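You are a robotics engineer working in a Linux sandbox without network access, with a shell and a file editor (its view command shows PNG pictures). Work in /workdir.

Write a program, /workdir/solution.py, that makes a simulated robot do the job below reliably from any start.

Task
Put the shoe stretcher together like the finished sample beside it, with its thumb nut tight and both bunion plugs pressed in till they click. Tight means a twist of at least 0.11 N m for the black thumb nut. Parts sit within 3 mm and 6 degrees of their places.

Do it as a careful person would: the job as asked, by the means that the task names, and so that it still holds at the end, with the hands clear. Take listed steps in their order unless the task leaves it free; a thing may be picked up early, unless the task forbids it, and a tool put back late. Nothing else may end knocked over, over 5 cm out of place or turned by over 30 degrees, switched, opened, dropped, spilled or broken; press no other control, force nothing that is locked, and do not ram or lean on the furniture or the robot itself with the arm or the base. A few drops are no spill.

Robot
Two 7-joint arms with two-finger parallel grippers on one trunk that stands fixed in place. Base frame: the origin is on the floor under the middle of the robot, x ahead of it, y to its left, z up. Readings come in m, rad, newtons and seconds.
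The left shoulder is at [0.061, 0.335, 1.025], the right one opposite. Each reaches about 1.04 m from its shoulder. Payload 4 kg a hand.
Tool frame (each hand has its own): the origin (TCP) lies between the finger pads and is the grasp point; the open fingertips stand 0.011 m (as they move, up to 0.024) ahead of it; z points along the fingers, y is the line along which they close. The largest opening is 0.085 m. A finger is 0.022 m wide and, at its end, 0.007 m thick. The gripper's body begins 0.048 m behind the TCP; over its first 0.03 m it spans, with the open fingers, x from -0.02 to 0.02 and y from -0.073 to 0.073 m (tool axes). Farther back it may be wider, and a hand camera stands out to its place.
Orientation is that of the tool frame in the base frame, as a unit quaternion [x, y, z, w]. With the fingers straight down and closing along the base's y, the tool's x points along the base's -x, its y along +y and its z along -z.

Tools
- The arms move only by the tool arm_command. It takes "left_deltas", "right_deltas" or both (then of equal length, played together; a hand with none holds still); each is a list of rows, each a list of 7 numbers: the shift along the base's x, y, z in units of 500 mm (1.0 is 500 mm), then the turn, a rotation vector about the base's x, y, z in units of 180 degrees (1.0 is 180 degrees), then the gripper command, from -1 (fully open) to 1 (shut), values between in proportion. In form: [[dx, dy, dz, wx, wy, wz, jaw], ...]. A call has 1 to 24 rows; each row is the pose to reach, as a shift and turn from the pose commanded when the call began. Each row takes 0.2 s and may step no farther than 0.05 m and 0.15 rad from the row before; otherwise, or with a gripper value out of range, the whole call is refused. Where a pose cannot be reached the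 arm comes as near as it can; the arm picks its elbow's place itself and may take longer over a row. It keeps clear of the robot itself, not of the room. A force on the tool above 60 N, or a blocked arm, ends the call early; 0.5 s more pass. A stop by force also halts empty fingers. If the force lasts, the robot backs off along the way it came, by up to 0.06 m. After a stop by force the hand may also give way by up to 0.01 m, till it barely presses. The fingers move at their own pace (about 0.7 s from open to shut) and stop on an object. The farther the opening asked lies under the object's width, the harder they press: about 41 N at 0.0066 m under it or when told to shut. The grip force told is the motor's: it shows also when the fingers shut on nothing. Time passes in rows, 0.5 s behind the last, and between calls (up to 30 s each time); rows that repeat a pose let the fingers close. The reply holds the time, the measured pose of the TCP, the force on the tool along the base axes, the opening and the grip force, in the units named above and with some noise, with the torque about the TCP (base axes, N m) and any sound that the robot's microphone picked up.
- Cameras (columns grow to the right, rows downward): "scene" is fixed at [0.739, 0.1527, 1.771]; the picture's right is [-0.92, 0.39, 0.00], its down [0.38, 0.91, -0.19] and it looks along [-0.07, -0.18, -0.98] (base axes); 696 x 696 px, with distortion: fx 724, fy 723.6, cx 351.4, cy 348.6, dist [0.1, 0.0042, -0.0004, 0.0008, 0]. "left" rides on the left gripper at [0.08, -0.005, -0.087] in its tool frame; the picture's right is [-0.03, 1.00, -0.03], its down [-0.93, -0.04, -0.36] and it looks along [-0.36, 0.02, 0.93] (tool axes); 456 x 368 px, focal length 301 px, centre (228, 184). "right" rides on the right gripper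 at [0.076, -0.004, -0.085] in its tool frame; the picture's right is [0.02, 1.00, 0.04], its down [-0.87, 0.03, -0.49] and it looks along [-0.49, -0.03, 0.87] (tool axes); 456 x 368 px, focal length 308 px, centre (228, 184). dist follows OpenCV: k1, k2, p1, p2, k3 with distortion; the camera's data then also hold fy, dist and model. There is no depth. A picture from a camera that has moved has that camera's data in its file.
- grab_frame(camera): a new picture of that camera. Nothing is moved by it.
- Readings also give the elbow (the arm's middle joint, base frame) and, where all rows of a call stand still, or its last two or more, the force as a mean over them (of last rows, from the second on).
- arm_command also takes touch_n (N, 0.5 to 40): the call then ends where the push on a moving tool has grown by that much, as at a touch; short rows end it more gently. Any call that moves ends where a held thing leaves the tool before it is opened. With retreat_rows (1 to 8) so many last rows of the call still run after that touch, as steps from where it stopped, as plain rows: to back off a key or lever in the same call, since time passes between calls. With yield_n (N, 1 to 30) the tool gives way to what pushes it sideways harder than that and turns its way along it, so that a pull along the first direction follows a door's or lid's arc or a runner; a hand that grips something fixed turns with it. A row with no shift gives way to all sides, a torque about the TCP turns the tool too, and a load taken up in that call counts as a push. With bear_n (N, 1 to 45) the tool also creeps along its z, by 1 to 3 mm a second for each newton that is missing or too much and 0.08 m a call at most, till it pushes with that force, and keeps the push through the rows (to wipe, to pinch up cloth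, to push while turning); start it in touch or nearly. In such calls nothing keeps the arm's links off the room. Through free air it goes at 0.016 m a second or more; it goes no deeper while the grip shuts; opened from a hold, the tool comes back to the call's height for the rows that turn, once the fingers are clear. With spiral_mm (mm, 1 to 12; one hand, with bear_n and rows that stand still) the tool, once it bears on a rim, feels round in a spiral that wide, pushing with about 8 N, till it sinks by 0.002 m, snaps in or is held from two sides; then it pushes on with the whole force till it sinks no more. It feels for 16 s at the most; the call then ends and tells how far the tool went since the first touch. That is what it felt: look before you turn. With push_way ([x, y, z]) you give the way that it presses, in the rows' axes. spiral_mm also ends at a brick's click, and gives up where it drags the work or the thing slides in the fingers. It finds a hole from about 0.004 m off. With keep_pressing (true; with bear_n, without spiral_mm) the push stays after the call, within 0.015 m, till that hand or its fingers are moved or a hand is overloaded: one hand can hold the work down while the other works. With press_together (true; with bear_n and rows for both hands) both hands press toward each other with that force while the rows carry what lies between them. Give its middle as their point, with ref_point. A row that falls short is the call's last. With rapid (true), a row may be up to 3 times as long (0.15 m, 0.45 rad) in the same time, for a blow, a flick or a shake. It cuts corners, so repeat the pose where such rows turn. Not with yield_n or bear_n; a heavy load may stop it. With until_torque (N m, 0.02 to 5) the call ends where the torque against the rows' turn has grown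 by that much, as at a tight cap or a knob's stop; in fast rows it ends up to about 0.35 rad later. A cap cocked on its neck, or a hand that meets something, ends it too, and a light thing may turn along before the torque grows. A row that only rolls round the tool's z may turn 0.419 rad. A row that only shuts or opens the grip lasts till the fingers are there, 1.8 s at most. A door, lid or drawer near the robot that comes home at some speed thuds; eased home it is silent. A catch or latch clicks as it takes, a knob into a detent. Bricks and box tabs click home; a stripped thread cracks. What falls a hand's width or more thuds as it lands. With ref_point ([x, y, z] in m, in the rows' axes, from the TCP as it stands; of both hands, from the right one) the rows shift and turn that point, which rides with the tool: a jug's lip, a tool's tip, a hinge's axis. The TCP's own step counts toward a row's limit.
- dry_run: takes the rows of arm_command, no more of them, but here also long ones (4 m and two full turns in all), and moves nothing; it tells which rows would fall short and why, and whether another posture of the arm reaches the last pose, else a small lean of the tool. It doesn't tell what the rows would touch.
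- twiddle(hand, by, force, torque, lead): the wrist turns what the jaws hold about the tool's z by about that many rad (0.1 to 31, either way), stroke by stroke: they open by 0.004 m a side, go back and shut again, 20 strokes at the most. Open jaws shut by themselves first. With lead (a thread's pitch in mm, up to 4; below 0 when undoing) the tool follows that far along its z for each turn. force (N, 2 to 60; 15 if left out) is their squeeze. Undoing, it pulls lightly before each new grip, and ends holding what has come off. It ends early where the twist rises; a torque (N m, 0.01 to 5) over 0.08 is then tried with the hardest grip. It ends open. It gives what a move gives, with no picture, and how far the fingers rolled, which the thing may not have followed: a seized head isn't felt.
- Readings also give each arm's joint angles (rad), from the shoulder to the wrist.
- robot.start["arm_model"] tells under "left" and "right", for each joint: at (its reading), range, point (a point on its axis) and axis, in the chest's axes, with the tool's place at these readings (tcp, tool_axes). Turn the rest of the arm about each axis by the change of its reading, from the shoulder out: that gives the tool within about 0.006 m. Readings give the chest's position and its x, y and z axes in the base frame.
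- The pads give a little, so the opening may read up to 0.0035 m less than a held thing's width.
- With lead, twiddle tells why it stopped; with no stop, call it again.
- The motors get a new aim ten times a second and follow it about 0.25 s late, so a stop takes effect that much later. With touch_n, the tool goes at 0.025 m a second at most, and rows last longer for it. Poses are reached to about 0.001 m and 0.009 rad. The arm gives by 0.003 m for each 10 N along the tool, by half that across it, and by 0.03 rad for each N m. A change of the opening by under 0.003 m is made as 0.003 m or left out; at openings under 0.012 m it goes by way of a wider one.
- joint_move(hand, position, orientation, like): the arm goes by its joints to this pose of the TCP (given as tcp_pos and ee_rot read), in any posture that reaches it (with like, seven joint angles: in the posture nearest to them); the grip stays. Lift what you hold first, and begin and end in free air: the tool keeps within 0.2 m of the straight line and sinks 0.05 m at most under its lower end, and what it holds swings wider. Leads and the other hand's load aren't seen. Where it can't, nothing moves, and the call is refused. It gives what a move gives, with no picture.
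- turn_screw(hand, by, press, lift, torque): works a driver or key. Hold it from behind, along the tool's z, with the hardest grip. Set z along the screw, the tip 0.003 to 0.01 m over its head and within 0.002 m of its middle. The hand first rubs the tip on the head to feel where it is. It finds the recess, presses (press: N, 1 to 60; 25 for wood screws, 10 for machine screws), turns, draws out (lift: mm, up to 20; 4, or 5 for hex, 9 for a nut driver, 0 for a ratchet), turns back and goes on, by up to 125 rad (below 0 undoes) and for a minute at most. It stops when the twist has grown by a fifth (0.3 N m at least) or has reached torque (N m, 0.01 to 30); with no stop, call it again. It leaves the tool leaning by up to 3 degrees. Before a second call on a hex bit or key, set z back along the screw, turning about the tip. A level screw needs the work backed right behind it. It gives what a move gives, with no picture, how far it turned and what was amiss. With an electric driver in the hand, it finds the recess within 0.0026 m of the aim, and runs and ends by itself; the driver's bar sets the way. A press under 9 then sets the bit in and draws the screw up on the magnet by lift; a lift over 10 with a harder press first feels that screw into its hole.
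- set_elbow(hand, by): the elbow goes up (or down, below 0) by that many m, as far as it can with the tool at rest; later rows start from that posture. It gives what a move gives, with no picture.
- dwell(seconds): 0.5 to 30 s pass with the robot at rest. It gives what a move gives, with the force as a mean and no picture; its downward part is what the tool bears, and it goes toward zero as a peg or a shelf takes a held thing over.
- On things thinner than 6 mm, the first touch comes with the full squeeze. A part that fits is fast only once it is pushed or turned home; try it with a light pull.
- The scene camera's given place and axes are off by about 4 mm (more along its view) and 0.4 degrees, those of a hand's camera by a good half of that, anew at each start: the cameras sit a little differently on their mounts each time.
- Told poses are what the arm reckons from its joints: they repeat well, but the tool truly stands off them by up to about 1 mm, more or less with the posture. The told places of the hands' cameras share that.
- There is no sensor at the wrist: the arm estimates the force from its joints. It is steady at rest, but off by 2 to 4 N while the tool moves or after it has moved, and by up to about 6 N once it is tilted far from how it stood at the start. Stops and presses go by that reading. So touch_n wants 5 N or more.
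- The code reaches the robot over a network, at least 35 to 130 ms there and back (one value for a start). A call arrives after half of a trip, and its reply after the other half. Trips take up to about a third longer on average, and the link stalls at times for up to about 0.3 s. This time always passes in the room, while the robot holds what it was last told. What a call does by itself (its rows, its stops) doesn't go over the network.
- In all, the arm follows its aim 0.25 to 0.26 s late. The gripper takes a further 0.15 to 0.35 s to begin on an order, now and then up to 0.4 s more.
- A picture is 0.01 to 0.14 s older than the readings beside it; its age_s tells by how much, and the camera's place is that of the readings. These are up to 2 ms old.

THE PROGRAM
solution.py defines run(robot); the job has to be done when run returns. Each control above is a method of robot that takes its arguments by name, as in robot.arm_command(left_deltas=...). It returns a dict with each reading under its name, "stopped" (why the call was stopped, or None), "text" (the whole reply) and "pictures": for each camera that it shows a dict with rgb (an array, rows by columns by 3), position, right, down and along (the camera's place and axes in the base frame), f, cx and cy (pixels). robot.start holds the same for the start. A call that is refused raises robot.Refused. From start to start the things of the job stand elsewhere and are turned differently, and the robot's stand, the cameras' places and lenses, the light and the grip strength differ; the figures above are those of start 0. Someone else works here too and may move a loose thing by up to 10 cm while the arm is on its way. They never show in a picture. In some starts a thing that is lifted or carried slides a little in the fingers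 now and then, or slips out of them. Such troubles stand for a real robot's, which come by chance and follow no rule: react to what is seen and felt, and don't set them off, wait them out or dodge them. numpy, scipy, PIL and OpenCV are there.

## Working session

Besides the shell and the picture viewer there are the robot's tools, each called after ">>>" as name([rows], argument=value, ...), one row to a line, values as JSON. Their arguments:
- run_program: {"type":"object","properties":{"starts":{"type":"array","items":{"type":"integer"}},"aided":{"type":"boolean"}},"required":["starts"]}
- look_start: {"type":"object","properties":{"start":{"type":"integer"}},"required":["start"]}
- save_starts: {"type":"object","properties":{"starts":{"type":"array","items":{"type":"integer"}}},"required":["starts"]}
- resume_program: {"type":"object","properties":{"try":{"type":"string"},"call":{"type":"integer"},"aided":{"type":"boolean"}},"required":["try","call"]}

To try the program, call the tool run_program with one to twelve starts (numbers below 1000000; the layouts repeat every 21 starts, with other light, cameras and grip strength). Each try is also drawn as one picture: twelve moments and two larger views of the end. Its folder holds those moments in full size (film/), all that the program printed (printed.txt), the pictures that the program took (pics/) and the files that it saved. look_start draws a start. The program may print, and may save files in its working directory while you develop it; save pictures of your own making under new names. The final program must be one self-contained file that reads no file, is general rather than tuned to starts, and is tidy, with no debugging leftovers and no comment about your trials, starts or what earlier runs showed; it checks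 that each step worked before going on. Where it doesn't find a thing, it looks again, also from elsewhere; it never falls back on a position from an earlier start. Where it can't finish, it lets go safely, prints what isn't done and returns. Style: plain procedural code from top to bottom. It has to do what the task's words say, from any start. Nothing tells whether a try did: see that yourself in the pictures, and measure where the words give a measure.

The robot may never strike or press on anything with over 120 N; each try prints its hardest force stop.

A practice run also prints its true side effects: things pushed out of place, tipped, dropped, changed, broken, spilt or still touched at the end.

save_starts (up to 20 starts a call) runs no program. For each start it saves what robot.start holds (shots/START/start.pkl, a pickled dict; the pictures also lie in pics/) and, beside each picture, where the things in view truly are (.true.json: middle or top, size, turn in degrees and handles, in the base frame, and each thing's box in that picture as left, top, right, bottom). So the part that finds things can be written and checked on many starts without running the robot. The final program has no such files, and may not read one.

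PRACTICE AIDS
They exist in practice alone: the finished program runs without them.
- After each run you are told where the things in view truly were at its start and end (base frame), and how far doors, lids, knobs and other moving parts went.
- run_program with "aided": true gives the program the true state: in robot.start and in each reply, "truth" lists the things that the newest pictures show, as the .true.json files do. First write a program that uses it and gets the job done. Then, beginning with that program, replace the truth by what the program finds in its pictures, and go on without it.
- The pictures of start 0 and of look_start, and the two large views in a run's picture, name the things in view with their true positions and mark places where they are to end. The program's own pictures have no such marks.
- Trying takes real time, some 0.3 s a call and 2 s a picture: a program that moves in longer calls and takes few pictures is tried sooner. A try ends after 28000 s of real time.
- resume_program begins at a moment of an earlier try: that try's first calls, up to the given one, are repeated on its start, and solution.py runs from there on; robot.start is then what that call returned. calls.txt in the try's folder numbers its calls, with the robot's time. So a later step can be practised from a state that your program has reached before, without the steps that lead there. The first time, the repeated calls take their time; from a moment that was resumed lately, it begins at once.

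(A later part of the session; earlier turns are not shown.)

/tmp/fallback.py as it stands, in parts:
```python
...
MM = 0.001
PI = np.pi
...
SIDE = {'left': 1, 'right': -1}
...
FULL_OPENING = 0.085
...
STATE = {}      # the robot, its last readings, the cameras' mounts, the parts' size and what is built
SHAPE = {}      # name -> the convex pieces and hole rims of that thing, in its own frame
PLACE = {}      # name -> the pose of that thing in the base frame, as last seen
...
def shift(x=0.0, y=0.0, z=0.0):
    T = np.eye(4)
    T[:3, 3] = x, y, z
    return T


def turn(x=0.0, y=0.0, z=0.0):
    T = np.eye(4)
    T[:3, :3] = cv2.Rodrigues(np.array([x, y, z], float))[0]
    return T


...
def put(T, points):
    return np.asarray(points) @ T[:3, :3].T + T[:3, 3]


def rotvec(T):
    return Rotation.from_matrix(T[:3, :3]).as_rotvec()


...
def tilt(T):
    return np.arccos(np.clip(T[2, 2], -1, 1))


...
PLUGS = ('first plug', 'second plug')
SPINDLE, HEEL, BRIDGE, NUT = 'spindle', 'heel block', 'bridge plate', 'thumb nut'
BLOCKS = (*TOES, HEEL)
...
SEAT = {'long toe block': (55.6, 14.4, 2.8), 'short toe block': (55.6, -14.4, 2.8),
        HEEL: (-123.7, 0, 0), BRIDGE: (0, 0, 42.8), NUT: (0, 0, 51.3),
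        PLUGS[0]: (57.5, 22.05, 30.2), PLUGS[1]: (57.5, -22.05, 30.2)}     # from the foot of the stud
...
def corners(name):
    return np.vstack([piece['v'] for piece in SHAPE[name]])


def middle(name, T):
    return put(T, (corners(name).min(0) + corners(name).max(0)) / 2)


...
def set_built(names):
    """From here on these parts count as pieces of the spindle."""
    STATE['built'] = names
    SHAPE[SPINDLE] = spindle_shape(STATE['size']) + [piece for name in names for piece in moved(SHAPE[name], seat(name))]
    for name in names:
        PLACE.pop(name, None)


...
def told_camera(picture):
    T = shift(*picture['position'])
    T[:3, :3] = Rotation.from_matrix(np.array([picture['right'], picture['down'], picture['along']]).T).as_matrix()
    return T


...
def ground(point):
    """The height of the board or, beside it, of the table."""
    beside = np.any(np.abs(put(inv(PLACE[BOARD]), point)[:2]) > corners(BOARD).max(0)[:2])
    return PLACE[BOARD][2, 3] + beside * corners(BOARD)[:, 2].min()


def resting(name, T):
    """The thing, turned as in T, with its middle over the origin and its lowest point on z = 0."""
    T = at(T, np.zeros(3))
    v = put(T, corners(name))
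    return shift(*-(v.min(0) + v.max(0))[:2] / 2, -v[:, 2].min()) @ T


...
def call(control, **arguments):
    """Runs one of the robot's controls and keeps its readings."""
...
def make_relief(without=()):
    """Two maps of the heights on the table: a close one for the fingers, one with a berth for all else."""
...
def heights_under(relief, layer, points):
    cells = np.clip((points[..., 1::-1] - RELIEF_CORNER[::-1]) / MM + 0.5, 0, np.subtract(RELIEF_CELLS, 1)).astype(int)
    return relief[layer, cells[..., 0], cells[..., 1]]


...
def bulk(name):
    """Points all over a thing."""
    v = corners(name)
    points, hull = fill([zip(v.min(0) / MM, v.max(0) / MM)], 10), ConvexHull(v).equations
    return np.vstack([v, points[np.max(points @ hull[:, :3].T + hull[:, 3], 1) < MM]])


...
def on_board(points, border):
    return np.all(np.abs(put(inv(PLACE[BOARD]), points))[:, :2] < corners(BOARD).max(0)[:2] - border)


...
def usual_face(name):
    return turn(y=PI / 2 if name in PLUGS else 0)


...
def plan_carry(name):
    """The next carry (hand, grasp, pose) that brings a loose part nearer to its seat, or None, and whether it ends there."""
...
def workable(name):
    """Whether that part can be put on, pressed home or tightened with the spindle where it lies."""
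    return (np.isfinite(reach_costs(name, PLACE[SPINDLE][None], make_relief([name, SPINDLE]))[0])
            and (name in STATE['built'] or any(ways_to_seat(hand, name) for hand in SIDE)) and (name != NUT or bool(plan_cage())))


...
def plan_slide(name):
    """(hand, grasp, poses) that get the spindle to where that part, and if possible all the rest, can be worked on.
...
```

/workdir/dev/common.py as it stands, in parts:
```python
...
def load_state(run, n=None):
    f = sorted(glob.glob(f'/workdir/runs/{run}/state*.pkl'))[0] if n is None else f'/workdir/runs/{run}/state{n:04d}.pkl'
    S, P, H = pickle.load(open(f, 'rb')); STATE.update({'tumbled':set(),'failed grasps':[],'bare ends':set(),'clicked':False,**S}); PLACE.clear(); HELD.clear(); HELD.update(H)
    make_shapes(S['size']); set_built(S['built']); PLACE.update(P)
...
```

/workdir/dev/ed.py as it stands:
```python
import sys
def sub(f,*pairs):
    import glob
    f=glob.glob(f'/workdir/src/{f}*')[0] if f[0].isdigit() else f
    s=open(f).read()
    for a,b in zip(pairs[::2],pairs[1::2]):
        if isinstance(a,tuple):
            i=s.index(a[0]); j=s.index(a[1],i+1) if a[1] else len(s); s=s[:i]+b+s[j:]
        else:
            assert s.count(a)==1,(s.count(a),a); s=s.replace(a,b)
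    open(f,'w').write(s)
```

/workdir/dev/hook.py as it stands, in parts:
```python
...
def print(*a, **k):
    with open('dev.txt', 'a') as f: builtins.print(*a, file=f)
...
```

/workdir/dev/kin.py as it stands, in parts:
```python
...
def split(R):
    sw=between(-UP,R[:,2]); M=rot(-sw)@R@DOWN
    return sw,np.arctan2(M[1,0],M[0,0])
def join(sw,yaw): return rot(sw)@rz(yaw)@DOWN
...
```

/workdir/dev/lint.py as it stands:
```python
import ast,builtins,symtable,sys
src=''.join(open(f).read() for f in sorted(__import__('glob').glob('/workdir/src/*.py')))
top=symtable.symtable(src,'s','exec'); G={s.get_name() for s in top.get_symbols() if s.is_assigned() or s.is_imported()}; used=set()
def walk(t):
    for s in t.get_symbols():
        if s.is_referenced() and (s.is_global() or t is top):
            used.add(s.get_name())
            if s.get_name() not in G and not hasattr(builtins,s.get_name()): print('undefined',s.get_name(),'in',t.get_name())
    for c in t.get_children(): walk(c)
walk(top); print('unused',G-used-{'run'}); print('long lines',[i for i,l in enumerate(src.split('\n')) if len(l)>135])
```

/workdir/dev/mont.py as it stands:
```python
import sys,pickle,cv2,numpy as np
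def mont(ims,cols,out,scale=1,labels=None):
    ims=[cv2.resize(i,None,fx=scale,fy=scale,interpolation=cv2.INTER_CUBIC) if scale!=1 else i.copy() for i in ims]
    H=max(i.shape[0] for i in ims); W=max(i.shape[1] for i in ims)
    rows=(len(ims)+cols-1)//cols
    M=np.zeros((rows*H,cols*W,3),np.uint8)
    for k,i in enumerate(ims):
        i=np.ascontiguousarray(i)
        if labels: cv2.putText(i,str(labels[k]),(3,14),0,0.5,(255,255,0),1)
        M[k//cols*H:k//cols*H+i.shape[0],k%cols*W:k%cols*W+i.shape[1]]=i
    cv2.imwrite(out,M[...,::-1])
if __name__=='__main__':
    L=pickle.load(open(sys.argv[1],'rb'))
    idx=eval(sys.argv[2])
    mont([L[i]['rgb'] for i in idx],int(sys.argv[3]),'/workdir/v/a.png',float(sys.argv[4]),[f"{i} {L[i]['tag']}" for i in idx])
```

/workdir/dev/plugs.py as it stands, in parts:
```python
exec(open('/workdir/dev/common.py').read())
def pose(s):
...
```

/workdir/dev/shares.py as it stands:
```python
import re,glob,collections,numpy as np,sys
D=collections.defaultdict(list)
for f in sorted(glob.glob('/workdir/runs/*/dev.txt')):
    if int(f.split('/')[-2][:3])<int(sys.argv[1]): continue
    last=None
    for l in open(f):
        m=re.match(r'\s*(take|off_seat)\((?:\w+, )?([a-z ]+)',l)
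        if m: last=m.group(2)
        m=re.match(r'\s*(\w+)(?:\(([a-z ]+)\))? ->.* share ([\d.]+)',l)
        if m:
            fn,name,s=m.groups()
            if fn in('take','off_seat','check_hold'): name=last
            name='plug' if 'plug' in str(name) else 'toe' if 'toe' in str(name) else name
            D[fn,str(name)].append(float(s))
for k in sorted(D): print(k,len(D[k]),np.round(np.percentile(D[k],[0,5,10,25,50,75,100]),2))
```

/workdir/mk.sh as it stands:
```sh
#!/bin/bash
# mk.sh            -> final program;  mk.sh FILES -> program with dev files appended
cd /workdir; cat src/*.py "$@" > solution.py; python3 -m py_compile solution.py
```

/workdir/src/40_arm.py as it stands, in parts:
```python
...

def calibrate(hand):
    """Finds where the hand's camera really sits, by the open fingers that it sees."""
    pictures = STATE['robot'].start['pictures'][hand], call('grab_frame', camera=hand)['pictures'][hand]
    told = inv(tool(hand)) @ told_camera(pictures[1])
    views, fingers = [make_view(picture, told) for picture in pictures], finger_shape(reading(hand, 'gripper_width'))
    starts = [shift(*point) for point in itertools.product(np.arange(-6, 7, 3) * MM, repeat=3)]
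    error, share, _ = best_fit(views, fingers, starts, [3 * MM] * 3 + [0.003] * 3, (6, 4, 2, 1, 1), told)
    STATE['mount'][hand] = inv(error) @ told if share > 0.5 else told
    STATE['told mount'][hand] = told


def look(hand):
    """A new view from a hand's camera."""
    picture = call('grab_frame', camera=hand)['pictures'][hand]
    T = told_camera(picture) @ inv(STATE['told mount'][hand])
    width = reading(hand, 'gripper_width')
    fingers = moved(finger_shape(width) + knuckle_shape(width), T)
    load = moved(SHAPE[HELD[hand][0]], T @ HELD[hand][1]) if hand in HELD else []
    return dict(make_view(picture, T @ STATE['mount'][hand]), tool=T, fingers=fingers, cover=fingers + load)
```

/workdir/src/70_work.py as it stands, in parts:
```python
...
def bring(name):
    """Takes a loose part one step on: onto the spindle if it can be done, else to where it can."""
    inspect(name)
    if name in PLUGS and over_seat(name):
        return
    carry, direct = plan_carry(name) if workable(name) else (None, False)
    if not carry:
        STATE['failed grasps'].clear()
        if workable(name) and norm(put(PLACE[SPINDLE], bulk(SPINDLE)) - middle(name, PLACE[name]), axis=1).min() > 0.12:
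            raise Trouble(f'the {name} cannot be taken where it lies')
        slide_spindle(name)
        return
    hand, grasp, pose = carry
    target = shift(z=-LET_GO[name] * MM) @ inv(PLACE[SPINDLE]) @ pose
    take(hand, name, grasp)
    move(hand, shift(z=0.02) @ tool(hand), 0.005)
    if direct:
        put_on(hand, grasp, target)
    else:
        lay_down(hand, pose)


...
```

```bash
cd /workdir && cat > dev/exp7.py <<'EOF'
import time
def run(robot):
    STATE.update({'robot': robot, 'readings': dict(robot.start), 'opening': dict.fromkeys(SIDE, FULL_OPENING), 'clicked': False})
    hand = 'right'
    a = robot.start['pictures'][hand]
    print(list(robot.start), robot.start['text'][:600])
    g = lambda p: p['rgb'][:216, :450].mean(2)
    print(told_camera(a)[:3].round(4), a['age_s'])
    for k in range(5):
        if k > 1: call('dwell', seconds=0.5)
        r = call('grab_frame', camera=hand); b = r['pictures'][hand]
        D = inv(told_camera(a)) @ told_camera(b)
        print(np.round(D[:3,3]/MM,2), np.round(rotvec(D)*1000,1), np.round(cv2.phaseCorrelate(g(a), g(b))[0],2), b['age_s'])
EOF
./mk.sh dev/exp7.py
```

```text
(no output)
```

>>> resume_program(try="037_start620003", call=22)

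```text
start 620003: the program ran to its end; ended at 76 s after 8 calls; force stops 0; side effects: none; picture: runs/040_start620003/film.png
truly, at the start (base frame, m): stretcher spindle middle [0.756, -0.183, 0.76], turned -99.0 degrees; long toe block middle [0.765, -0.422, 0.748], turned 58.0 degrees; short toe block middle [0.657, -0.415, 0.748], turned 27.0 degrees; brass bridge plate middle [0.667, 0.022, 0.732], turned 172.0 degrees; heel block middle [0.748, 0.122, 0.753], turned -33.0 degrees; black thumb nut middle [0.579, -0.097, 0.723], turned 124.0 degrees; white bunion plug middle [0.598, -0.136, 0.736], turned -87.0 degrees; white bunion plug middle [0.562, -0.255, 0.724], turned -133.0 degrees
truly, at the end (base frame, m): stretcher spindle middle [0.756, -0.183, 0.76], turned -99.0 degrees; long toe block middle [0.765, -0.422, 0.748], turned 58.0 degrees; short toe block middle [0.657, -0.415, 0.748], turned 27.0 degrees; brass bridge plate middle [0.667, 0.022, 0.732], turned 172.0 degrees; heel block middle [0.748, 0.122, 0.753], turned -33.0 degrees; black thumb nut middle [0.579, -0.097, 0.723], turned 124.0 degrees; white bunion plug middle [0.598, -0.136, 0.736], turned -87.0 degrees; white bunion plug middle [0.562, -0.255, 0.724], turned -133.0 degrees; stretcher work board middle [0.757, -0.146, 0.727], turned -97.0 degrees; white left trainer tongue middle [1.045, -0.245, 0.849], turned to 117.1 degrees (shut 0.0, open 150.0); white left trainer middle [1.135, -0.252, 0.797], turned 178.0 degrees; olive towel middle [1.129, -0.515, 0.757], its own corners [[0.951, -0.579, 0.748], [0.953, -0.43, 0.73], [0.978, -0.436, 0.756], [0.947, -0.578, 0.759]], 16% lying open; finished sample stretcher middle [0.9, 0.031, 0.761],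 turned -97.0 degrees
truly, parts that move: white left trainer tongue turns from 0 (shut) to 150 (open) degrees: 117.1 at the start, 117.1 to 117.1 on the way, 117.1 at the end
['stopped', 'text', 'clock', 'left_tcp_pos', 'left_ee_rot', 'left_ft_force', 'left_ft_torque', 'left_gripper_width', 'left_finger_force', 'left_joint angles', 'left_elbow', 'right_tcp_pos', 'right_ee_rot', 'right_ft_force', 'right_ft_torque', 'right_gripper_width', 'right_finger_force', 'right_joint angles', 'right_elbow', 'chest position', 'chest axes', 'taken', 'pictures', 'arm_model'] taken
[[ 0.6042  0.534   0.5914  0.696 ]
 [ 0.7931 -0.3314 -0.5111 -0.2999]
 [-0.0769  0.7778 -0.6237  0.8948]] 0.118
[-0.12 -0.11 -0.12] [ 0.6  0.1 -0.1] [-0.43 -2.85] 0.118
[ 0.05 -0.25 -0.16] [ 0.7  0.5 -0.1] [-0.33 -2.78] 0.107
[-0.22 -0.45 -0.05] [0.7 0.5 0. ] [-0.17 -1.91] 0.129
[-0.22 -0.45 -0.05] [0.7 0.5 0. ] [-0.15 -1.92] 0.127
[-0.22 -0.45 -0.05] [0.7 0.5 0. ] [-0.2  -1.92] 0.126
```

```bash
cd /workdir && python3 - <<'EOF'
exec(open('dev/ed.py').read())
sub('40', '''def calibrate(hand):''', '''def picture_at_rest(hand):
    """A picture is a little older than the place that it tells, so the hand first has to come to rest."""
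    call('dwell', seconds=0.5)
    return call('grab_frame', camera=hand)['pictures'][hand]


def calibrate(hand):''',
"STATE['robot'].start['pictures'][hand], call('grab_frame', camera=hand)['pictures'][hand]", "STATE['robot'].start['pictures'][hand], picture_at_rest(hand)",
"    picture = call('grab_frame', camera=hand)['pictures'][hand]\n    T = told", "    picture = picture_at_rest(hand)\n    T = told")
EOF
./mk.sh dev/hook.py dev/trace.py; cat dev/trace.py dev/s.sh dev/l.sh
```

```text
# ================= tracing
import traceback
DEV.update(depth=0, fits=[], t0=time.time())
def brief(a):
    if isinstance(a, np.ndarray) and a.shape == (4, 4): return show(a)
    if isinstance(a, (str, bool, np.bool_, int)) or a is None: return str(a)
    if isinstance(a, (float, np.floating)): return f'{a:.4g}'
    if isinstance(a, tuple): return '(' + ', '.join(brief(x) for x in a[:4]) + ')'
    if isinstance(a, dict) and 'width' in a: return f"G<{show(a['T'])} c{a['cost']:.1f} o{a.get('opening', 0) * 1000:.0f}>"
    return '.'
_fit = fit
def fit(views, shape, start, *a, **k):
    r = _fit(views, shape, start, *a, **k); DEV['fits'].append((views, shape, start, r)); del DEV['fits'][:-400]
    return r
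def truth_note(name, T):
    try:
        Ts = [truth_pose(name, DEV['truth'], k) for k in range(sum('plug' in t['name'] for t in DEV['truth']) if name in PLUGS else 1)]
        X = min(Ts, key=lambda X: apart(X, T)); return ' vs truth ' + str(np.round((middle(name, T) - middle(name, X)) * 1000, 1))
    except Exception: return ''
def traced(fn, quiet=False):
    f = globals()[fn]
    def g(*a, **k):
        head = ' ' * DEV['depth'] + f'{fn}({", ".join(x for x in map(brief, a) if x != ".")})'
        if not quiet: print(f'{head} #{DEV["calls"]} t={STATE.get("readings", {}).get("clock")} real={time.time() - DEV["t0"]:.0f}')
        DEV['depth'] += 1; DEV['fits'] = []; before = dict(PLACE); held = dict(HELD)
        if fn in ('fit_part', 'tighten_nut'):
            pickle.dump(({k: v for k, v in STATE.items() if k not in ('robot', 'readings')}, PLACE, HELD), open(f'state{DEV["calls"]:04d}.pkl', 'wb'))
        r = 'RAISED'
        try:
            r = f(*a, **k); return r
        finally:
            DEV['depth'] -= 1; fits = DEV['fits']; note = ''
            if fn in ('measure', 'off_seat', 'check_hold', 'sight_spindle', 'take') and fits:
                if fn == 'off_seat': fits = fits[-4:] if a[0] != BRIDGE else fits[-12:]
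                views, shape, start, (T, share, gr, _) = fits[0] if fn == 'take' else max(fits, key=lambda x: x[3][3])
                if fn == 'check_hold': views, shape, start, (_, share, gr, _) = fits[0]; T = views[0]['tool'] @ HELD[a[0]][1]
                note = f' share {share:.2f} moved {show(inv(start) @ T)}' + truth_note(SPINDLE if fn == 'sight_spindle' else HELD[a[0]][0] if fn == 'check_hold' else [x for x in a if isinstance(x, str)][-1], T)
                DEV['n'] += 1; note += f' o{DEV["n"]:03d}'
                cv2.imwrite(f'o{DEV["n"]:03d}_{fn}.jpg', np.hstack([overlay(v, [(shape, T)]) for v in (views if fn in ('off_seat',) else views[-1:])])[..., ::-1], [1, 80])
            if fn in ('find', 'forget_moved', 'note_missing'):
                note = ''.join(f' -{n}' for n in before if n not in PLACE) + ''.join(f' +{n} {np.round(PLACE[n][:2, 3] * 1000)}' for n in PLACE if n not in before and fn != 'find')
            if note or r is not None: print(f'{head if quiet else " " * DEV["depth"] + fn} -> {brief(r)}{note}')
    globals()[fn] = g
for fn in 'size_up fit_part tighten_nut inspect take put_on lay_down slide_spindle press_home straighten off_seat clear_hands'.split(): traced(fn)
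for fn in 'measure check_hold sight_spindle forget_moved note_missing plan_slide plan_stopover press try_twist'.split(): traced(fn, True)
_lower = lower
def lower(hand, goal, force):
    f0 = reading(hand, 'ft_force'); r = _lower(hand, goal, force)
    print(' ' * DEV['depth'] + f'lower {force}N -> {r} left {np.round((tool(hand) - goal)[:3, 3] * 1000, 1)} dF {np.round(reading(hand, "ft_force") - f0, 1)} #{DEV["calls"]}')
    return r
_aim = aim
def aim(hand, *a):
    g = _aim(hand, *a); print('   miss', np.round(PLACE[SPINDLE][:3, :3].T @ ((tool(hand) - g) @ HELD[hand][1])[:3, 3] / MM, 1)); return g
_follow = follow
def follow(hand, poses):
    try: return _follow(hand, poses)
    except Trouble:
        print('  FOLLOW', hand, 'at', show(tool(hand)), np.round(posture(hand, tool(hand)), 2), 'goal', show(poses[-1]), np.round(posture(hand, poses[-1]), 2), reading(hand, 'joint angles')); raise
def call(control, **a):
    r = _call(control, **a); DEV['calls'] += 1
    if r.get('truth'): DEV['truth'] = r['truth']
    if control in ('twiddle', 'joint_move') or 'heard' in r['text'] or (r.get('stopped') and 'touch_n' not in a):
        h = a.get('hand') or ('left' if 'left_deltas' in a else 'right')
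        print(f'   #{DEV["calls"]} {control} {h} {show(tool(h))} F{reading(h, "ft_force")} M{reading(h, "ft_torque")} q{reading(h, "joint angles")}', [l[:150] for l in r['text'].split('\n') if not l.startswith(('left', 'right', 'chest', 'clock'))])
    if control == 'arm_command':
        d = a.get('right_deltas') or a.get('left_deltas')
        if len(d) in (2, 3) and min(abs(d[-1][5] * PI + .03), abs(d[-1][5] * PI + .06)) < .0005: print('   stroke', reading('right', 'ft_torque')[2], reading('left', 'ft_force'))
    return r
_run = run
def run(robot):
    try: _run(robot)
    except Exception: print(traceback.format_exc())
    print('END calls', DEV['calls'], 'clock', STATE['readings']['clock'], 'real', round(time.time() - DEV['t0']))
    lines = open('dev.txt').read().split('\n')
    builtins.print('\n'.join(l[:110] for l in lines if l.startswith(('Not done', 'The shoe', 'END', 'Traceback')) or l.split(':')[0] in ['survey', 'tightening', *SEAT]))
#!/bin/bash
# short story of a run
for d in "$@"; do echo "== $d"; python3 - "$d" <<'P'
import sys,re,glob
d=sorted(glob.glob(f'/workdir/runs/*start{sys.argv[1]}' if sys.argv[1].isdigit() else f'/workdir/runs/{sys.argv[1]}'))[-1]
out='';touched=False
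def c(s): return re.sub(r'(?<![\d.])-?0\.(?=[\s\]])','0',re.sub(r'\s+',' ',s)).replace('[ ','[').replace(' ]',']').replace('0.','.').replace(' toe block','').replace(' block','').replace(' plate','')
for l in open(d+'/dev.txt'):
    s=l.strip()
    if re.match(r'(fit_part|tighten_nut|check_work)\(',s): out+='\n'+c(re.sub(r' t=.*','',s)).replace('fit_part','')
    elif s.startswith('take(') : out+=' take:'+s[5]
    elif re.match(r'(lay_down|slide_spindle|press_home|straighten|put_on)\(',s): out+=' '+s.split('(')[0]
    elif s.startswith('lower'): touched=s.startswith(('lower 7','lower 12'))
    elif s.startswith('miss') and touched: out+=' m'+re.sub(r'\s+',' ',s[5:]).replace('[ ','['); touched=False
    elif s.startswith('off_seat ->'): out+=' OFF'+re.sub(r'\s+',' ',s[11:].split('moved')[0]).replace('[ ','[').replace('share ','s')
    elif s.startswith(('press(','try_twist(')): out+=' '+s.split('(')[0]+'='+s.split()[-1]
    elif s.startswith('#') and re.search('thud|crack|hardest|stopped in',s): out+=' !'+s.split()[0]+str(re.findall(r'heard: \w+|hardest.*? N|stopped in[^;]*',s))
    elif not l.startswith(' ') and not re.match(r'\w+(\(| ->)',s): out+=' <<'+s[:90]+'>>'
print(out)
P
done
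#!/bin/bash
# l.sh RUN_START [from-pattern] [lines] [width]
d=$(ls -d /workdir/runs/*start$1 | tail -1); sed -n "/${2:-.}/,\$p" $d/dev.txt | head -${3:-1000} | sed 's/-> None //; s/\([^ ]\)  */\1 /g; s/\[ /[/g; s/ \]/]/g; s/\([^0-9]\)0\.\([0-9]\)/\1.\2/g; s/-*0\. /0 /g; s/vs truth/T/; s/ toe block//; s/ block//; s/ real=[0-9]*//' | cut -c1-${4:-200}
```

>>> run_program(starts=[620003,620006,620007,620008])

```text
start 620003: the program ran to its end; ended at 1357 s after 700 calls; force stops 0; side effects: none; picture: runs/041_start620003/film.png
truly, at the start (base frame, m): stretcher spindle middle [0.756, -0.183, 0.76], turned -99.0 degrees; long toe block middle [0.765, -0.422, 0.748], turned 58.0 degrees; short toe block middle [0.657, -0.415, 0.748], turned 27.0 degrees; brass bridge plate middle [0.667, 0.022, 0.732], turned 172.0 degrees; heel block middle [0.748, 0.122, 0.753], turned -33.0 degrees; black thumb nut middle [0.579, -0.097, 0.723], turned 124.0 degrees; white bunion plug middle [0.598, -0.136, 0.736], turned -87.0 degrees; white bunion plug middle [0.562, -0.255, 0.724], turned -133.0 degrees
truly, at the end (base frame, m): stretcher spindle middle [0.707, -0.165, 0.76], turned -87.0 degrees; long toe block middle [0.737, -0.276, 0.752], turned -87.0 degrees; short toe block middle [0.688, -0.274, 0.752], turned -87.0 degrees; brass bridge plate middle [0.71, -0.227, 0.776], turned 92.0 degrees; heel block middle [0.705, -0.104, 0.753], turned -87.0 degrees; black thumb nut middle [0.71, -0.227, 0.787], turned 117.0 degrees; white bunion plug middle [0.691, -0.286, 0.762], turned 115.0 degrees; white bunion plug middle [0.735, -0.283, 0.763], turned -118.0 degrees
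truly, parts that move: white left trainer tongue turns from 0 (shut) to 150 (open) degrees: 117.1 at the start, 117.1 to 117.1 on the way, 117.1 at the end
The shoe stretcher is put together.
END calls 700 clock 1356.8 real 1667

start 620006: the program ran to its end; ended at 1331 s after 724 calls; force stops 0; side effects: none; picture: runs/041_start620006/film.png
truly, at the start (base frame, m): stretcher spindle middle [0.725, -0.059, 0.76], turned -97.0 degrees; long toe block middle [0.774, -0.348, 0.748], turned 160.0 degrees; short toe block middle [0.626, -0.294, 0.748], turned 105.0 degrees; brass bridge plate middle [0.632, 0.119, 0.732], turned 173.0 degrees; heel block middle [0.764, 0.195, 0.753], turned -134.0 degrees; black thumb nut middle [0.595, 0.086, 0.734], turned -2.0 degrees; white bunion plug middle [0.575, -0.064, 0.735], turned -106.0 degrees; white bunion plug middle [0.585, -0.121, 0.735], turned 62.0 degrees
truly, at the end (base frame, m): stretcher spindle middle [0.727, -0.059, 0.76], turned -97.0 degrees; long toe block middle [0.737, -0.175, 0.752], turned -97.0 degrees; short toe block middle [0.688, -0.164, 0.752], turned -98.0 degrees; brass bridge plate middle [0.719, -0.121, 0.776], turned 83.0 degrees; heel block middle [0.734, 0.003, 0.753], turned -97.0 degrees; black thumb nut middle [0.719, -0.121, 0.788], turned -179.0 degrees; white bunion plug middle [0.733, -0.182, 0.763], turned -151.0 degrees; white bunion plug middle [0.689, -0.175, 0.763], turned -154.0 degrees
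truly, parts that move: white left trainer tongue turns from 0 (shut) to 150 (open) degrees: 126.7 at the start, 126.7 to 126.7 on the way, 126.7 at the end
short toe block: the short toe block has been moved
The shoe stretcher is put together.
END calls 724 clock 1330.5 real 1610

start 620007: the program ran to its end; ended at 1965 s after 1077 calls; force stops 0; side effects: none; picture: runs/041_start620007/film.png
truly, at the start (base frame, m): stretcher spindle middle [0.738, 0.176, 0.763], turned -87.0 degrees; long toe block middle [0.701, -0.09, 0.751], turned 116.0 degrees; short toe block middle [0.848, -0.096, 0.751], turned -19.0 degrees; brass bridge plate middle [0.635, 0.291, 0.734], turned -170.0 degrees; heel block middle [0.58, 0.166, 0.755], turned 82.0 degrees; black thumb nut middle [0.596, 0.321, 0.737], turned -65.0 degrees; white bunion plug middle [0.671, 0.153, 0.738], turned 115.0 degrees; white bunion plug middle [0.601, 0.093, 0.738], turned -119.0 degrees
truly, at the end (base frame, m): stretcher spindle middle [0.677, -0.043, 0.763], turned -98.0 degrees; long toe block middle [0.686, -0.16, 0.754], turned -98.0 degrees; short toe block middle [0.637, -0.149, 0.754], turned -98.0 degrees; brass bridge plate middle [0.668, -0.106, 0.779], turned -97.0 degrees; heel block middle [0.685, 0.019, 0.755], turned -97.0 degrees; black thumb nut middle [0.668, -0.106, 0.79], turned 36.0 degrees; white bunion plug middle [0.683, -0.167, 0.765], turned -155.0 degrees; white bunion plug middle [0.638, -0.161, 0.765], turned -151.0 degrees
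truly, parts that move: white left trainer tongue turns from 0 (shut) to 150 (open) degrees: 100.2 at the start, 100.2 to 100.2 on the way, 100.2 at the end
short toe block: the short toe block has slipped out of the left hand
short toe block: the short toe block is not where it seemed to be
heel block: the heel block has slid in the fingers
bridge plate: the bridge plate has slipped out of the left hand
The shoe stretcher is put together.
END calls 1075 clock 1964.7 real 2314

start 620008: the program ran to its end; ended at 1540 s after 873 calls; force stops 0; side effects: none; picture: runs/041_start620008/film.png
truly, at the start (base frame, m): stretcher spindle middle [0.678, -0.086, 0.757], turned -87.0 degrees; long toe block middle [0.768, -0.145, 0.745], turned -86.0 degrees; short toe block middle [0.886, -0.145, 0.745], turned 52.0 degrees; brass bridge plate middle [0.66, 0.272, 0.729], turned -26.0 degrees; heel block middle [0.685, 0.35, 0.75], turned 117.0 degrees; black thumb nut middle [0.614, 0.236, 0.72], turned 45.0 degrees; white bunion plug middle [0.627, 0.115, 0.724], turned 175.0 degrees; white bunion plug middle [0.728, 0.075, 0.733], turned -44.0 degrees; stretcher work board middle [0.81, 0.152, 0.724], turned -83.0 degrees
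truly, at the end (base frame, m): stretcher spindle middle [0.692, -0.093, 0.757], turned -81.0 degrees; long toe block middle [0.735, -0.201, 0.749], turned -81.0 degrees; short toe block middle [0.685, -0.204, 0.749], turned -81.0 degrees; brass bridge plate middle [0.702, -0.155, 0.774], turned -80.0 degrees; heel block middle [0.681, -0.031, 0.75], turned -80.0 degrees; black thumb nut middle [0.702, -0.155, 0.785], turned 6.0 degrees; white bunion plug middle [0.689, -0.215, 0.761], turned -173.0 degrees; white bunion plug middle [0.734, -0.208, 0.76], turned -121.0 degrees
truly, parts that move: white left trainer tongue turns from 0 (shut) to 150 (open) degrees: 133.1 at the start, 133.1 to 133.1 on the way, 133.1 at the end
The shoe stretcher is put together.
END calls 873 clock 1540.2 real 1944
```

```bash
cd /workdir && dev/s.sh 620003 620006 620007 620008 | cut -c1-330; python3 dev/shares.py 41
```

```text
== 620003

(long) #22 take:r put_on m[-0.4 -0.4 0.1] OFF [-0.6 -1. 1. ] r[-0.5 -0.4 -0.3] s0.91  <<The long toe block is in its place.>>
(short) #81 take:r put_on m[0.2 -0.4 11.4] OFF [-0. 0.4 0.3] r[0.5 -0.4 0. ] s0.93  <<The short toe block is in its place.>>
(heel) #148 take:r put_on m[0.3 0.3 -0.3] OFF [0.6 0.2 -0.4] r[0.1 0.2 -0. ] s0.88  <<The heel block is in its place.>>
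(bridge) #215 take:r put_on m[-0.3 0.8 1.2] OFF [0.3 0. 0.4] r[-1.8 -0.5 0.1] s0.77  <<The bridge plate is in its place.>>
(thumb nut) #288 slide_spindle take:r
(thumb nut) #323 take:r put_on m[0.9 0.2 5.5] OFF [0.5 -0. 5.9] r[-1.3 -1.5 -1.1] s0.86  <<The thumb nut is in its place.>>
tighten_nut() #403 OFF [0.4 0. 5.9] r[-1. -1.9 -1.6] s0.83  <<The thumb nut stands a twist of 0.36 N m.>> try_twist=True OFF [0.1 -0.1 0. ] r[-1.3 -1.4 -0.8] s0.79 
(first plug) #478 take:r put_on m[0.1 -0.9 2.7] OFF [-0.2 0.1 1.3] r[-1. 1.4 0.2] s0.95  press_home OFF [-0.6 0.1 0.6] r[-1. 0.9 0. ] s0.96  <<The first plug has clicked home.>>
(second plug) #582 take:l put_on m[-0.1 0.1 7. ] OFF [0. 0.8 5.5] r[-2.4 0.3 0.1] s0.97  press_home OFF [-0.1 0.2 -0. ] r[-1.1 1.5 0.4] s0.97  <<The second plug has clicked home.>> <<The shoe stretcher is put together.>> <<END calls 700 clock 1356.8 real 1667>>
== 620006

(long) #24 take:r put_on m[-0.1 0.3 1. ] OFF [0. -0.5 0.7] r[-0.5 -0.4 -0.2] s0.93  <<The long toe block is in its place.>>
(short) #92 take:r <<short toe block: the short toe block has been moved>>
(short) #117 take:r put_on m[-0.5 -0.6 8.5] OFF [-0.1 0.3 0.2] r[1. -0.3 -0.4] s0.91  <<The short toe block is in its place.>>
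(heel) #182 take:l put_on m[-0.4 0.3 -0.2] OFF [-1.3 0.2 -0.3] r[-0.4 0.5 -0.7] s0.63  <<The heel block is in its place.>>
(bridge) #252 take:r put_on m[0.3 -0.2 1.8] OFF [-0.1 -0.6 0.1] r[-0.5 -0.5 0.3] s0.77  <<The bridge plate is in its place.>>
(thumb nut) #323 take:r put_on m[-0.1 0.4 4.7] OFF [0.2 -0.4 5.3] r[-0.5 -1.9 -1. ] s0.67  <<The thumb nut is in its place.>>
tighten_nut() #395 OFF [0.2 -0.5 5.3] r[-1.9 -1.6 0.9] s0.70  <<The thumb nut stands a twist of 0.25 N m.>> try_twist=True OFF [0. -0.1 -0.2] r[-0.2 -1.9 -0.5] s0.60 
(first plug) #471 take:r put_on m[0.1 0.2 9. ] OFF [0.3 0.2 7.1] r[0.1 -1.8 0.1] s0.88  press_home OFF [0.2 -0. -0.1] r[0.7 1.6 0.2] s0.95  <<The first plug has clicked home.>>
(second plug) #576 take:r lay_down
(second plug) #615 take:r put_on m[-0.3 0.6 8.4] OFF [-0.4 0.1 6.9] r[-0.7 -1.3 0.5] s0.95  press_home OFF [-0.6 -0.1 0.3] r[0.2 -0. -0.5] s0.95  <<The second plug has clicked home.>> <<The shoe stretcher is put together.>> <<END calls 724 clock 1330.5 real 1610>>
== 620007

(long) #21 take:r lay_down
(long) #52 take:l put_on m[-1.2 -0.6 5. ] OFF [0.1 -0.2 0. ] r[0.1 -0.1 -0.2] s0.97  <<The long toe block is in its place.>>
(short) #118 take:r lay_down
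(short) #157 take:l put_on <<short toe block: the short toe block has slipped out of the left hand>>
(short) #196 take:r lay_down
(short) #226 take:l lay_down
(short) #267 <<short toe block: the short toe block is not where it seemed to be>>
(short) #284 take:r lay_down
(short) #324 take:l put_on m[0.1 -1. 6.3] OFF [0.2 0.1 -0.2] r[0.3 0.1 -0.1] s0.89  <<The short toe block is in its place.>>
(heel) #393 take:l put_on <<heel block: the heel block has slid in the fingers>> lay_down
(heel) #445 take:l put_on m[0.1 -0.2 -0.9] OFF [-1. 0.5 -0.6] r[0.2 -0.1 -0.5] s0.81  <<The heel block is in its place.>>
(bridge) #512 take:l put_on <<bridge plate: the bridge plate has slipped out of the left hand>>
(bridge) #548 take:l put_on m[0.7 0.4 -0.2] OFF [0.6 0.3 -0.5] r[-0.6 -1.4 -0.5] s0.77  <<The bridge plate is in its place.>>
(thumb nut) #616 slide_spindle take:r
(thumb nut) #652 take:l put_on m[0.2 0.4 7. ] OFF [-0. -0. 6.9] r[1.2 -1.7 0.6] s0.70  <<The thumb nut is in its place.>>
tighten_nut() #730 OFF [0.1 0. 6.7] r[1.1 -2.1 1.2] s0.73  <<The thumb nut stands a twist of 0.24 N m.>> try_twist=True OFF [0.5 -0.1 -0.4] r[0.2 -2.2 -0.7] s0.69 
(first plug) #808 take:l lay_down
(first plug) #846 take:r put_on m[0.4 -0.1 7. ] OFF [0.1 0. 6.4] r[-0.3 0.6 0.3] s0.91  press_home OFF [-0.2 -0. 0.1] r[0.4 2.3 0. ] s0.91  <<The first plug has clicked home.>>
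(second plug) #964 take:r put_on m[0.8 -0.3 7.6] OFF [0. 0. 6.9] r[0.6 -0.2 0.2] s0.95  press_home OFF [-0. 0. 0.2] r[-0.1 0.2 0.5] s0.94  <<The second plug has clicked home.>> <<The shoe stretcher is put together.>> <<END calls 1075 clock 1964.7 real 2314>>
== 620008

(long) #21 take:r lay_down
(long) #56 take:r put_on m[-0. 0. 1.1] OFF [-0. -0.3 1. ] r[-0. -0.2 0.3] s0.94  <<The long toe block is in its place.>>
(short) #119 slide_spindle take:r
(short) #155 take:r lay_down
(short) #202 take:r put_on m[-0.5 -0.2 9.2] OFF [0.1 -0.3 0.1] r[0.2 -0.3 -0.3] s0.88  <<The short toe block is in its place.>>
(heel) #273 take:l put_on m[0. 0. -1.4] OFF [-1. -0.1 -0.5] r[0. 0.1 -0.2] s0.96  <<The heel block is in its place.>>
(bridge) #339 take:l put_on m[0.3 1.5 -0.2] OFF [-0.1 0.1 0. ] r[-0.6 0.2 0.7] s0.75  <<The bridge plate is in its place.>>
(thumb nut) #408 take:r put_on m[-0.4 0.3 11. ] m[-1. 0.2 10.5] m[0.2 -1. 5.8] OFF [0.5 -0.4 5.5] r[-1.1 -1.5 -0.5] s0.74  <<The thumb nut is in its place.>>
tighten_nut() #500 OFF [0.1 -0.6 5.8] r[-3.1 0.3 -0.4] s0.66  <<The thumb nut stands a twist of 0.30 N m.>> try_twist=True OFF [0.2 -0.6 0. ] r[-3.5 -0.1 -1.9] s0.66 
(first plug) #577 take:l lay_down
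(first plug) #614 take:r put_on m[0.5 -0.3 7.3] OFF [-0.2 0.3 5. ] r[-1.1 -2.2 0.5] s0.95  press_home OFF [0.3 -0.1 -0.4] r[0. -1.8 0.7] s0.95  <<The first plug has clicked home.>>
(second plug) #730 take:l lay_down
(second plug) #767 take:l put_on m[0.2 -0.1 6.3] OFF [-0.1 0. 5.8] r[-0.4 0.7 0.5] s0.96  press_home OFF [0.3 -0.1 0.8] r[1. 1.1 0.2] s0.94  <<The second plug has clicked home.>> <<The shoe stretcher is put together.>> <<END calls 873 clock 1540.2 real 1944>>
('check_hold', 'bridge plate') 17 [0.51 0.52 0.53 0.71 0.87 0.9  0.94]
('check_hold', 'heel block') 18 [0.2  0.68 0.79 0.84 0.89 0.95 0.99]
('check_hold', 'plug') 32 [0.77 0.79 0.81 0.84 0.88 0.93 0.97]
('check_hold', 'thumb nut') 20 [0.57 0.58 0.62 0.69 0.74 0.78 0.92]
('check_hold', 'toe') 33 [0.8  0.84 0.85 0.89 0.91 0.96 0.99]
('measure', 'bridge plate') 10 [0.9  0.9  0.91 0.91 0.92 0.93 0.94]
('measure', 'heel block') 10 [0.88 0.88 0.89 0.9  0.9  0.93 0.96]
('measure', 'plug') 25 [0.28 0.86 0.86 0.88 0.91 0.94 0.96]
('measure', 'spindle') 33 [0.57 0.6  0.61 0.61 0.65 0.68 0.77]
('measure', 'thumb nut') 18 [0.72 0.72 0.73 0.74 0.76 0.8  0.81]
('measure', 'toe') 42 [0.12 0.2  0.23 0.85 0.89 0.93 0.96]
('off_seat', 'bridge plate') 4 [0.75 0.75 0.76 0.76 0.77 0.77 0.77]
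('off_seat', 'heel block') 4 [0.63 0.66 0.68 0.76 0.84 0.9  0.96]
('off_seat', 'plug') 16 [0.88 0.9  0.91 0.94 0.95 0.95 0.97]
('off_seat', 'thumb nut') 12 [0.6  0.63 0.66 0.67 0.7  0.75 0.86]
('off_seat', 'toe') 8 [0.88 0.88 0.89 0.9  0.92 0.93 0.97]
('sight_spindle', 'bridge plate') 20 [0.51 0.54 0.55 0.64 0.7  0.79 0.82]
('sight_spindle', 'heel block') 16 [0.41 0.48 0.5  0.53 0.62 0.65 0.8 ]
('sight_spindle', 'plug') 48 [0.55 0.57 0.61 0.7  0.76 0.84 0.98]
('sight_spindle', 'thumb nut') 36 [0.51 0.56 0.57 0.61 0.68 0.73 0.77]
('sight_spindle', 'toe') 32 [0.5  0.58 0.65 0.68 0.78 0.86 0.94]
('take', 'bridge plate') 5 [0.76 0.76 0.76 0.76 0.76 0.81 0.86]
('take', 'heel block') 5 [0.89 0.89 0.89 0.9  0.9  0.91 0.94]
('take', 'plug') 12 [0.84 0.87 0.9  0.91 0.93 0.95 0.98]
('take', 'spindle') 3 [0.52 0.54 0.55 0.6  0.69 0.7  0.71]
('take', 'thumb nut') 4 [0.64 0.64 0.64 0.65 0.68 0.72 0.79]
('take', 'toe') 17 [0.1  0.6  0.76 0.87 0.9  0.93 0.98]
```

```bash
cd /workdir && cat dev/slides.py; ls runs/03[01]*/state00[12]*.pkl | wc -l; grep -h "has been moved\|not where" runs/0[23]*/printed.txt | sort | uniq -c | sort -rn | head -20
```

```text
import re,glob,numpy as np,sys
for f in sorted(glob.glob('/workdir/runs/*/dev.txt')):
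    if int(f.split('/')[-2][:3])<int(sys.argv[1]): continue
    name=None
    for l in open(f):
        m=re.match(r'\s*take\(\w+, ([a-z ]+)',l)
        if m: name=m.group(1); k=0
        if 'check_hold' in l and 'moved' in l:
            a=[np.array(x.split(),float) for x in re.findall(r'\[([^\]]*)\]',l)[:2]]; k+=1
            if (np.linalg.norm(a[0])>(1.6 if k==1 else 0.7) or np.linalg.norm(a[1])>1.5) and not ('022' in f and 'long' in name): print(f.split('/')[-2],name,k,re.sub(r'\s+',' ',l.split('share')[1]))
        if 'slipped' in l: print(f.split('/')[-2],l.strip())
24
     21 first plug: the first plug is not where it seemed to be
     20 long toe block: the long toe block has been moved
     17 thumb nut: the thumb nut is not where it seemed to be
     11 second plug: the second plug is not where it seemed to be
     10 long toe block: the spindle has been moved
      8 long toe block: the long toe block is not where it seemed to be
      5 bridge plate: the bridge plate is not where it seemed to be
      4 long toe block: the spindle is not where it seemed to be
      4 heel block: the spindle has been moved
      4 first plug: the first plug has been moved
      3 short toe block: the short toe block has been moved
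      2 thumb nut: the thumb nut has been moved
      2 short toe block: the short toe block is not where it seemed to be
      2 bridge plate: the bridge plate has been moved
      1 short toe block: the spindle has been moved
      1 second plug: the second plug has been moved
      1 heel block: the heel block is not where it seemed to be
      1 heel block: the heel block has been moved
```

```bash
cd /workdir && cat > dev/mc.py <<'EOF'
exec(open('/workdir/dev/common.py').read())
runs=sorted(f.split('/')[-1] for f in glob.glob('/workdir/runs/03[01]_*'))
def displace(name,rng):
    relief=make_relief([name])
    for _ in range(200):
        a=rng.uniform(0,2*PI); d=rng.uniform(0.03,0.1); m=middle(name,PLACE[name])
        T=shift(d*np.cos(a),d*np.sin(a))@shift(*m)@turn(z=rng.uniform(-0.3,0.3))@shift(*-m)@PLACE[name]
        if name in PLUGS or tilt(T)>0.1:
            T=shift(*middle(name,T)[:2],0)@turn(z=rng.uniform(0,6.3))@resting(name,usual_face(name))
        T=shift(z=ground(middle(name,T))-put(T,corners(name))[:,2].min())@T
        pts=np.vstack([np.linspace(a,b,int(norm(b-a)/(3*MM))+2) for p in SHAPE[name] for a,b in zip(p['a'],p['b'])])
        pts=put(T,pts)
        if not on_board(middle(name,T)[None],0.02 if name==SPINDLE or name in BLOCKS else -0.03): continue
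        if heights_under(np.array([cv2.dilate(relief[0],np.ones((7,7)))]),0,pts).max()<ground(middle(name,T))+1.5*MM:
            PLACE[name]=T; return True
def sim_step(name,log):
    for it in range(10):
        carry,direct=plan_carry(name) if workable(name) else (None,False)
        if not carry:
            if workable(name) and norm(put(PLACE[SPINDLE], bulk(SPINDLE)) - middle(name, PLACE[name]), axis=1).min() > 0.12: return 'cannot be taken'
            plan=plan_slide(name)
            if not plan: return 'no room'
            PLACE[SPINDLE]=plan[2][-1]; log.append('S'); continue
        if direct: set_built(STATE['built']+[name]); log.append('.'); return None
        PLACE[name]=carry[2]; log.append('L')
    return 'loop'
def setup(seed):
    rng=np.random.default_rng(seed); run=runs[seed%len(runs)]; load_state(run); STATE['bare ends']|={-1}
    return rng,run,[SPINDLE,SPINDLE,SPINDLE,*SEAT,'long toe block',PLUGS[0]][rng.integers(12)]
if sys.argv[0].endswith('mc.py'):
  for seed in eval(sys.argv[1]):
    rng,run,thing=setup(seed); log=[]; t=time.time(); res=None
    for name in SEAT:
        if name==thing or thing==SPINDLE and not STATE['built']: displace(thing,rng)
        snap=pickle.dumps((dict(STATE),dict(PLACE),{}))
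        res=sim_step(name,log)
        if res:
            os.makedirs(f'/workdir/runs/mc{seed}',exist_ok=True); open(f'/workdir/runs/mc{seed}/state0000.pkl','wb').write(snap); break
    print(seed,run,thing,''.join(log),'FAIL '+name+' '+res if res else 'ok',round(time.time()-t),flush=True)
EOF
./mk.sh; python3 dev/lint.py; OMP_NUM_THREADS=1 OPENBLAS_NUM_THREADS=1 timeout 400 python3 dev/mc.py "range(4)"
(OMP_NUM_THREADS=1 OPENBLAS_NUM_THREADS=1 nohup nice python3 dev/mc.py "range(4,400)" > /tmp/mc1.txt 2>&1 &)
```

```text
unused set()
long lines []
0 030_start300006 long toe block SL......L. ok 9
1 030_start300007 heel block ..L....L. ok 6
2 030_start300008 long toe block .....L.. ok 7
3 030_start300009 second plug L.L...S... ok 7
```

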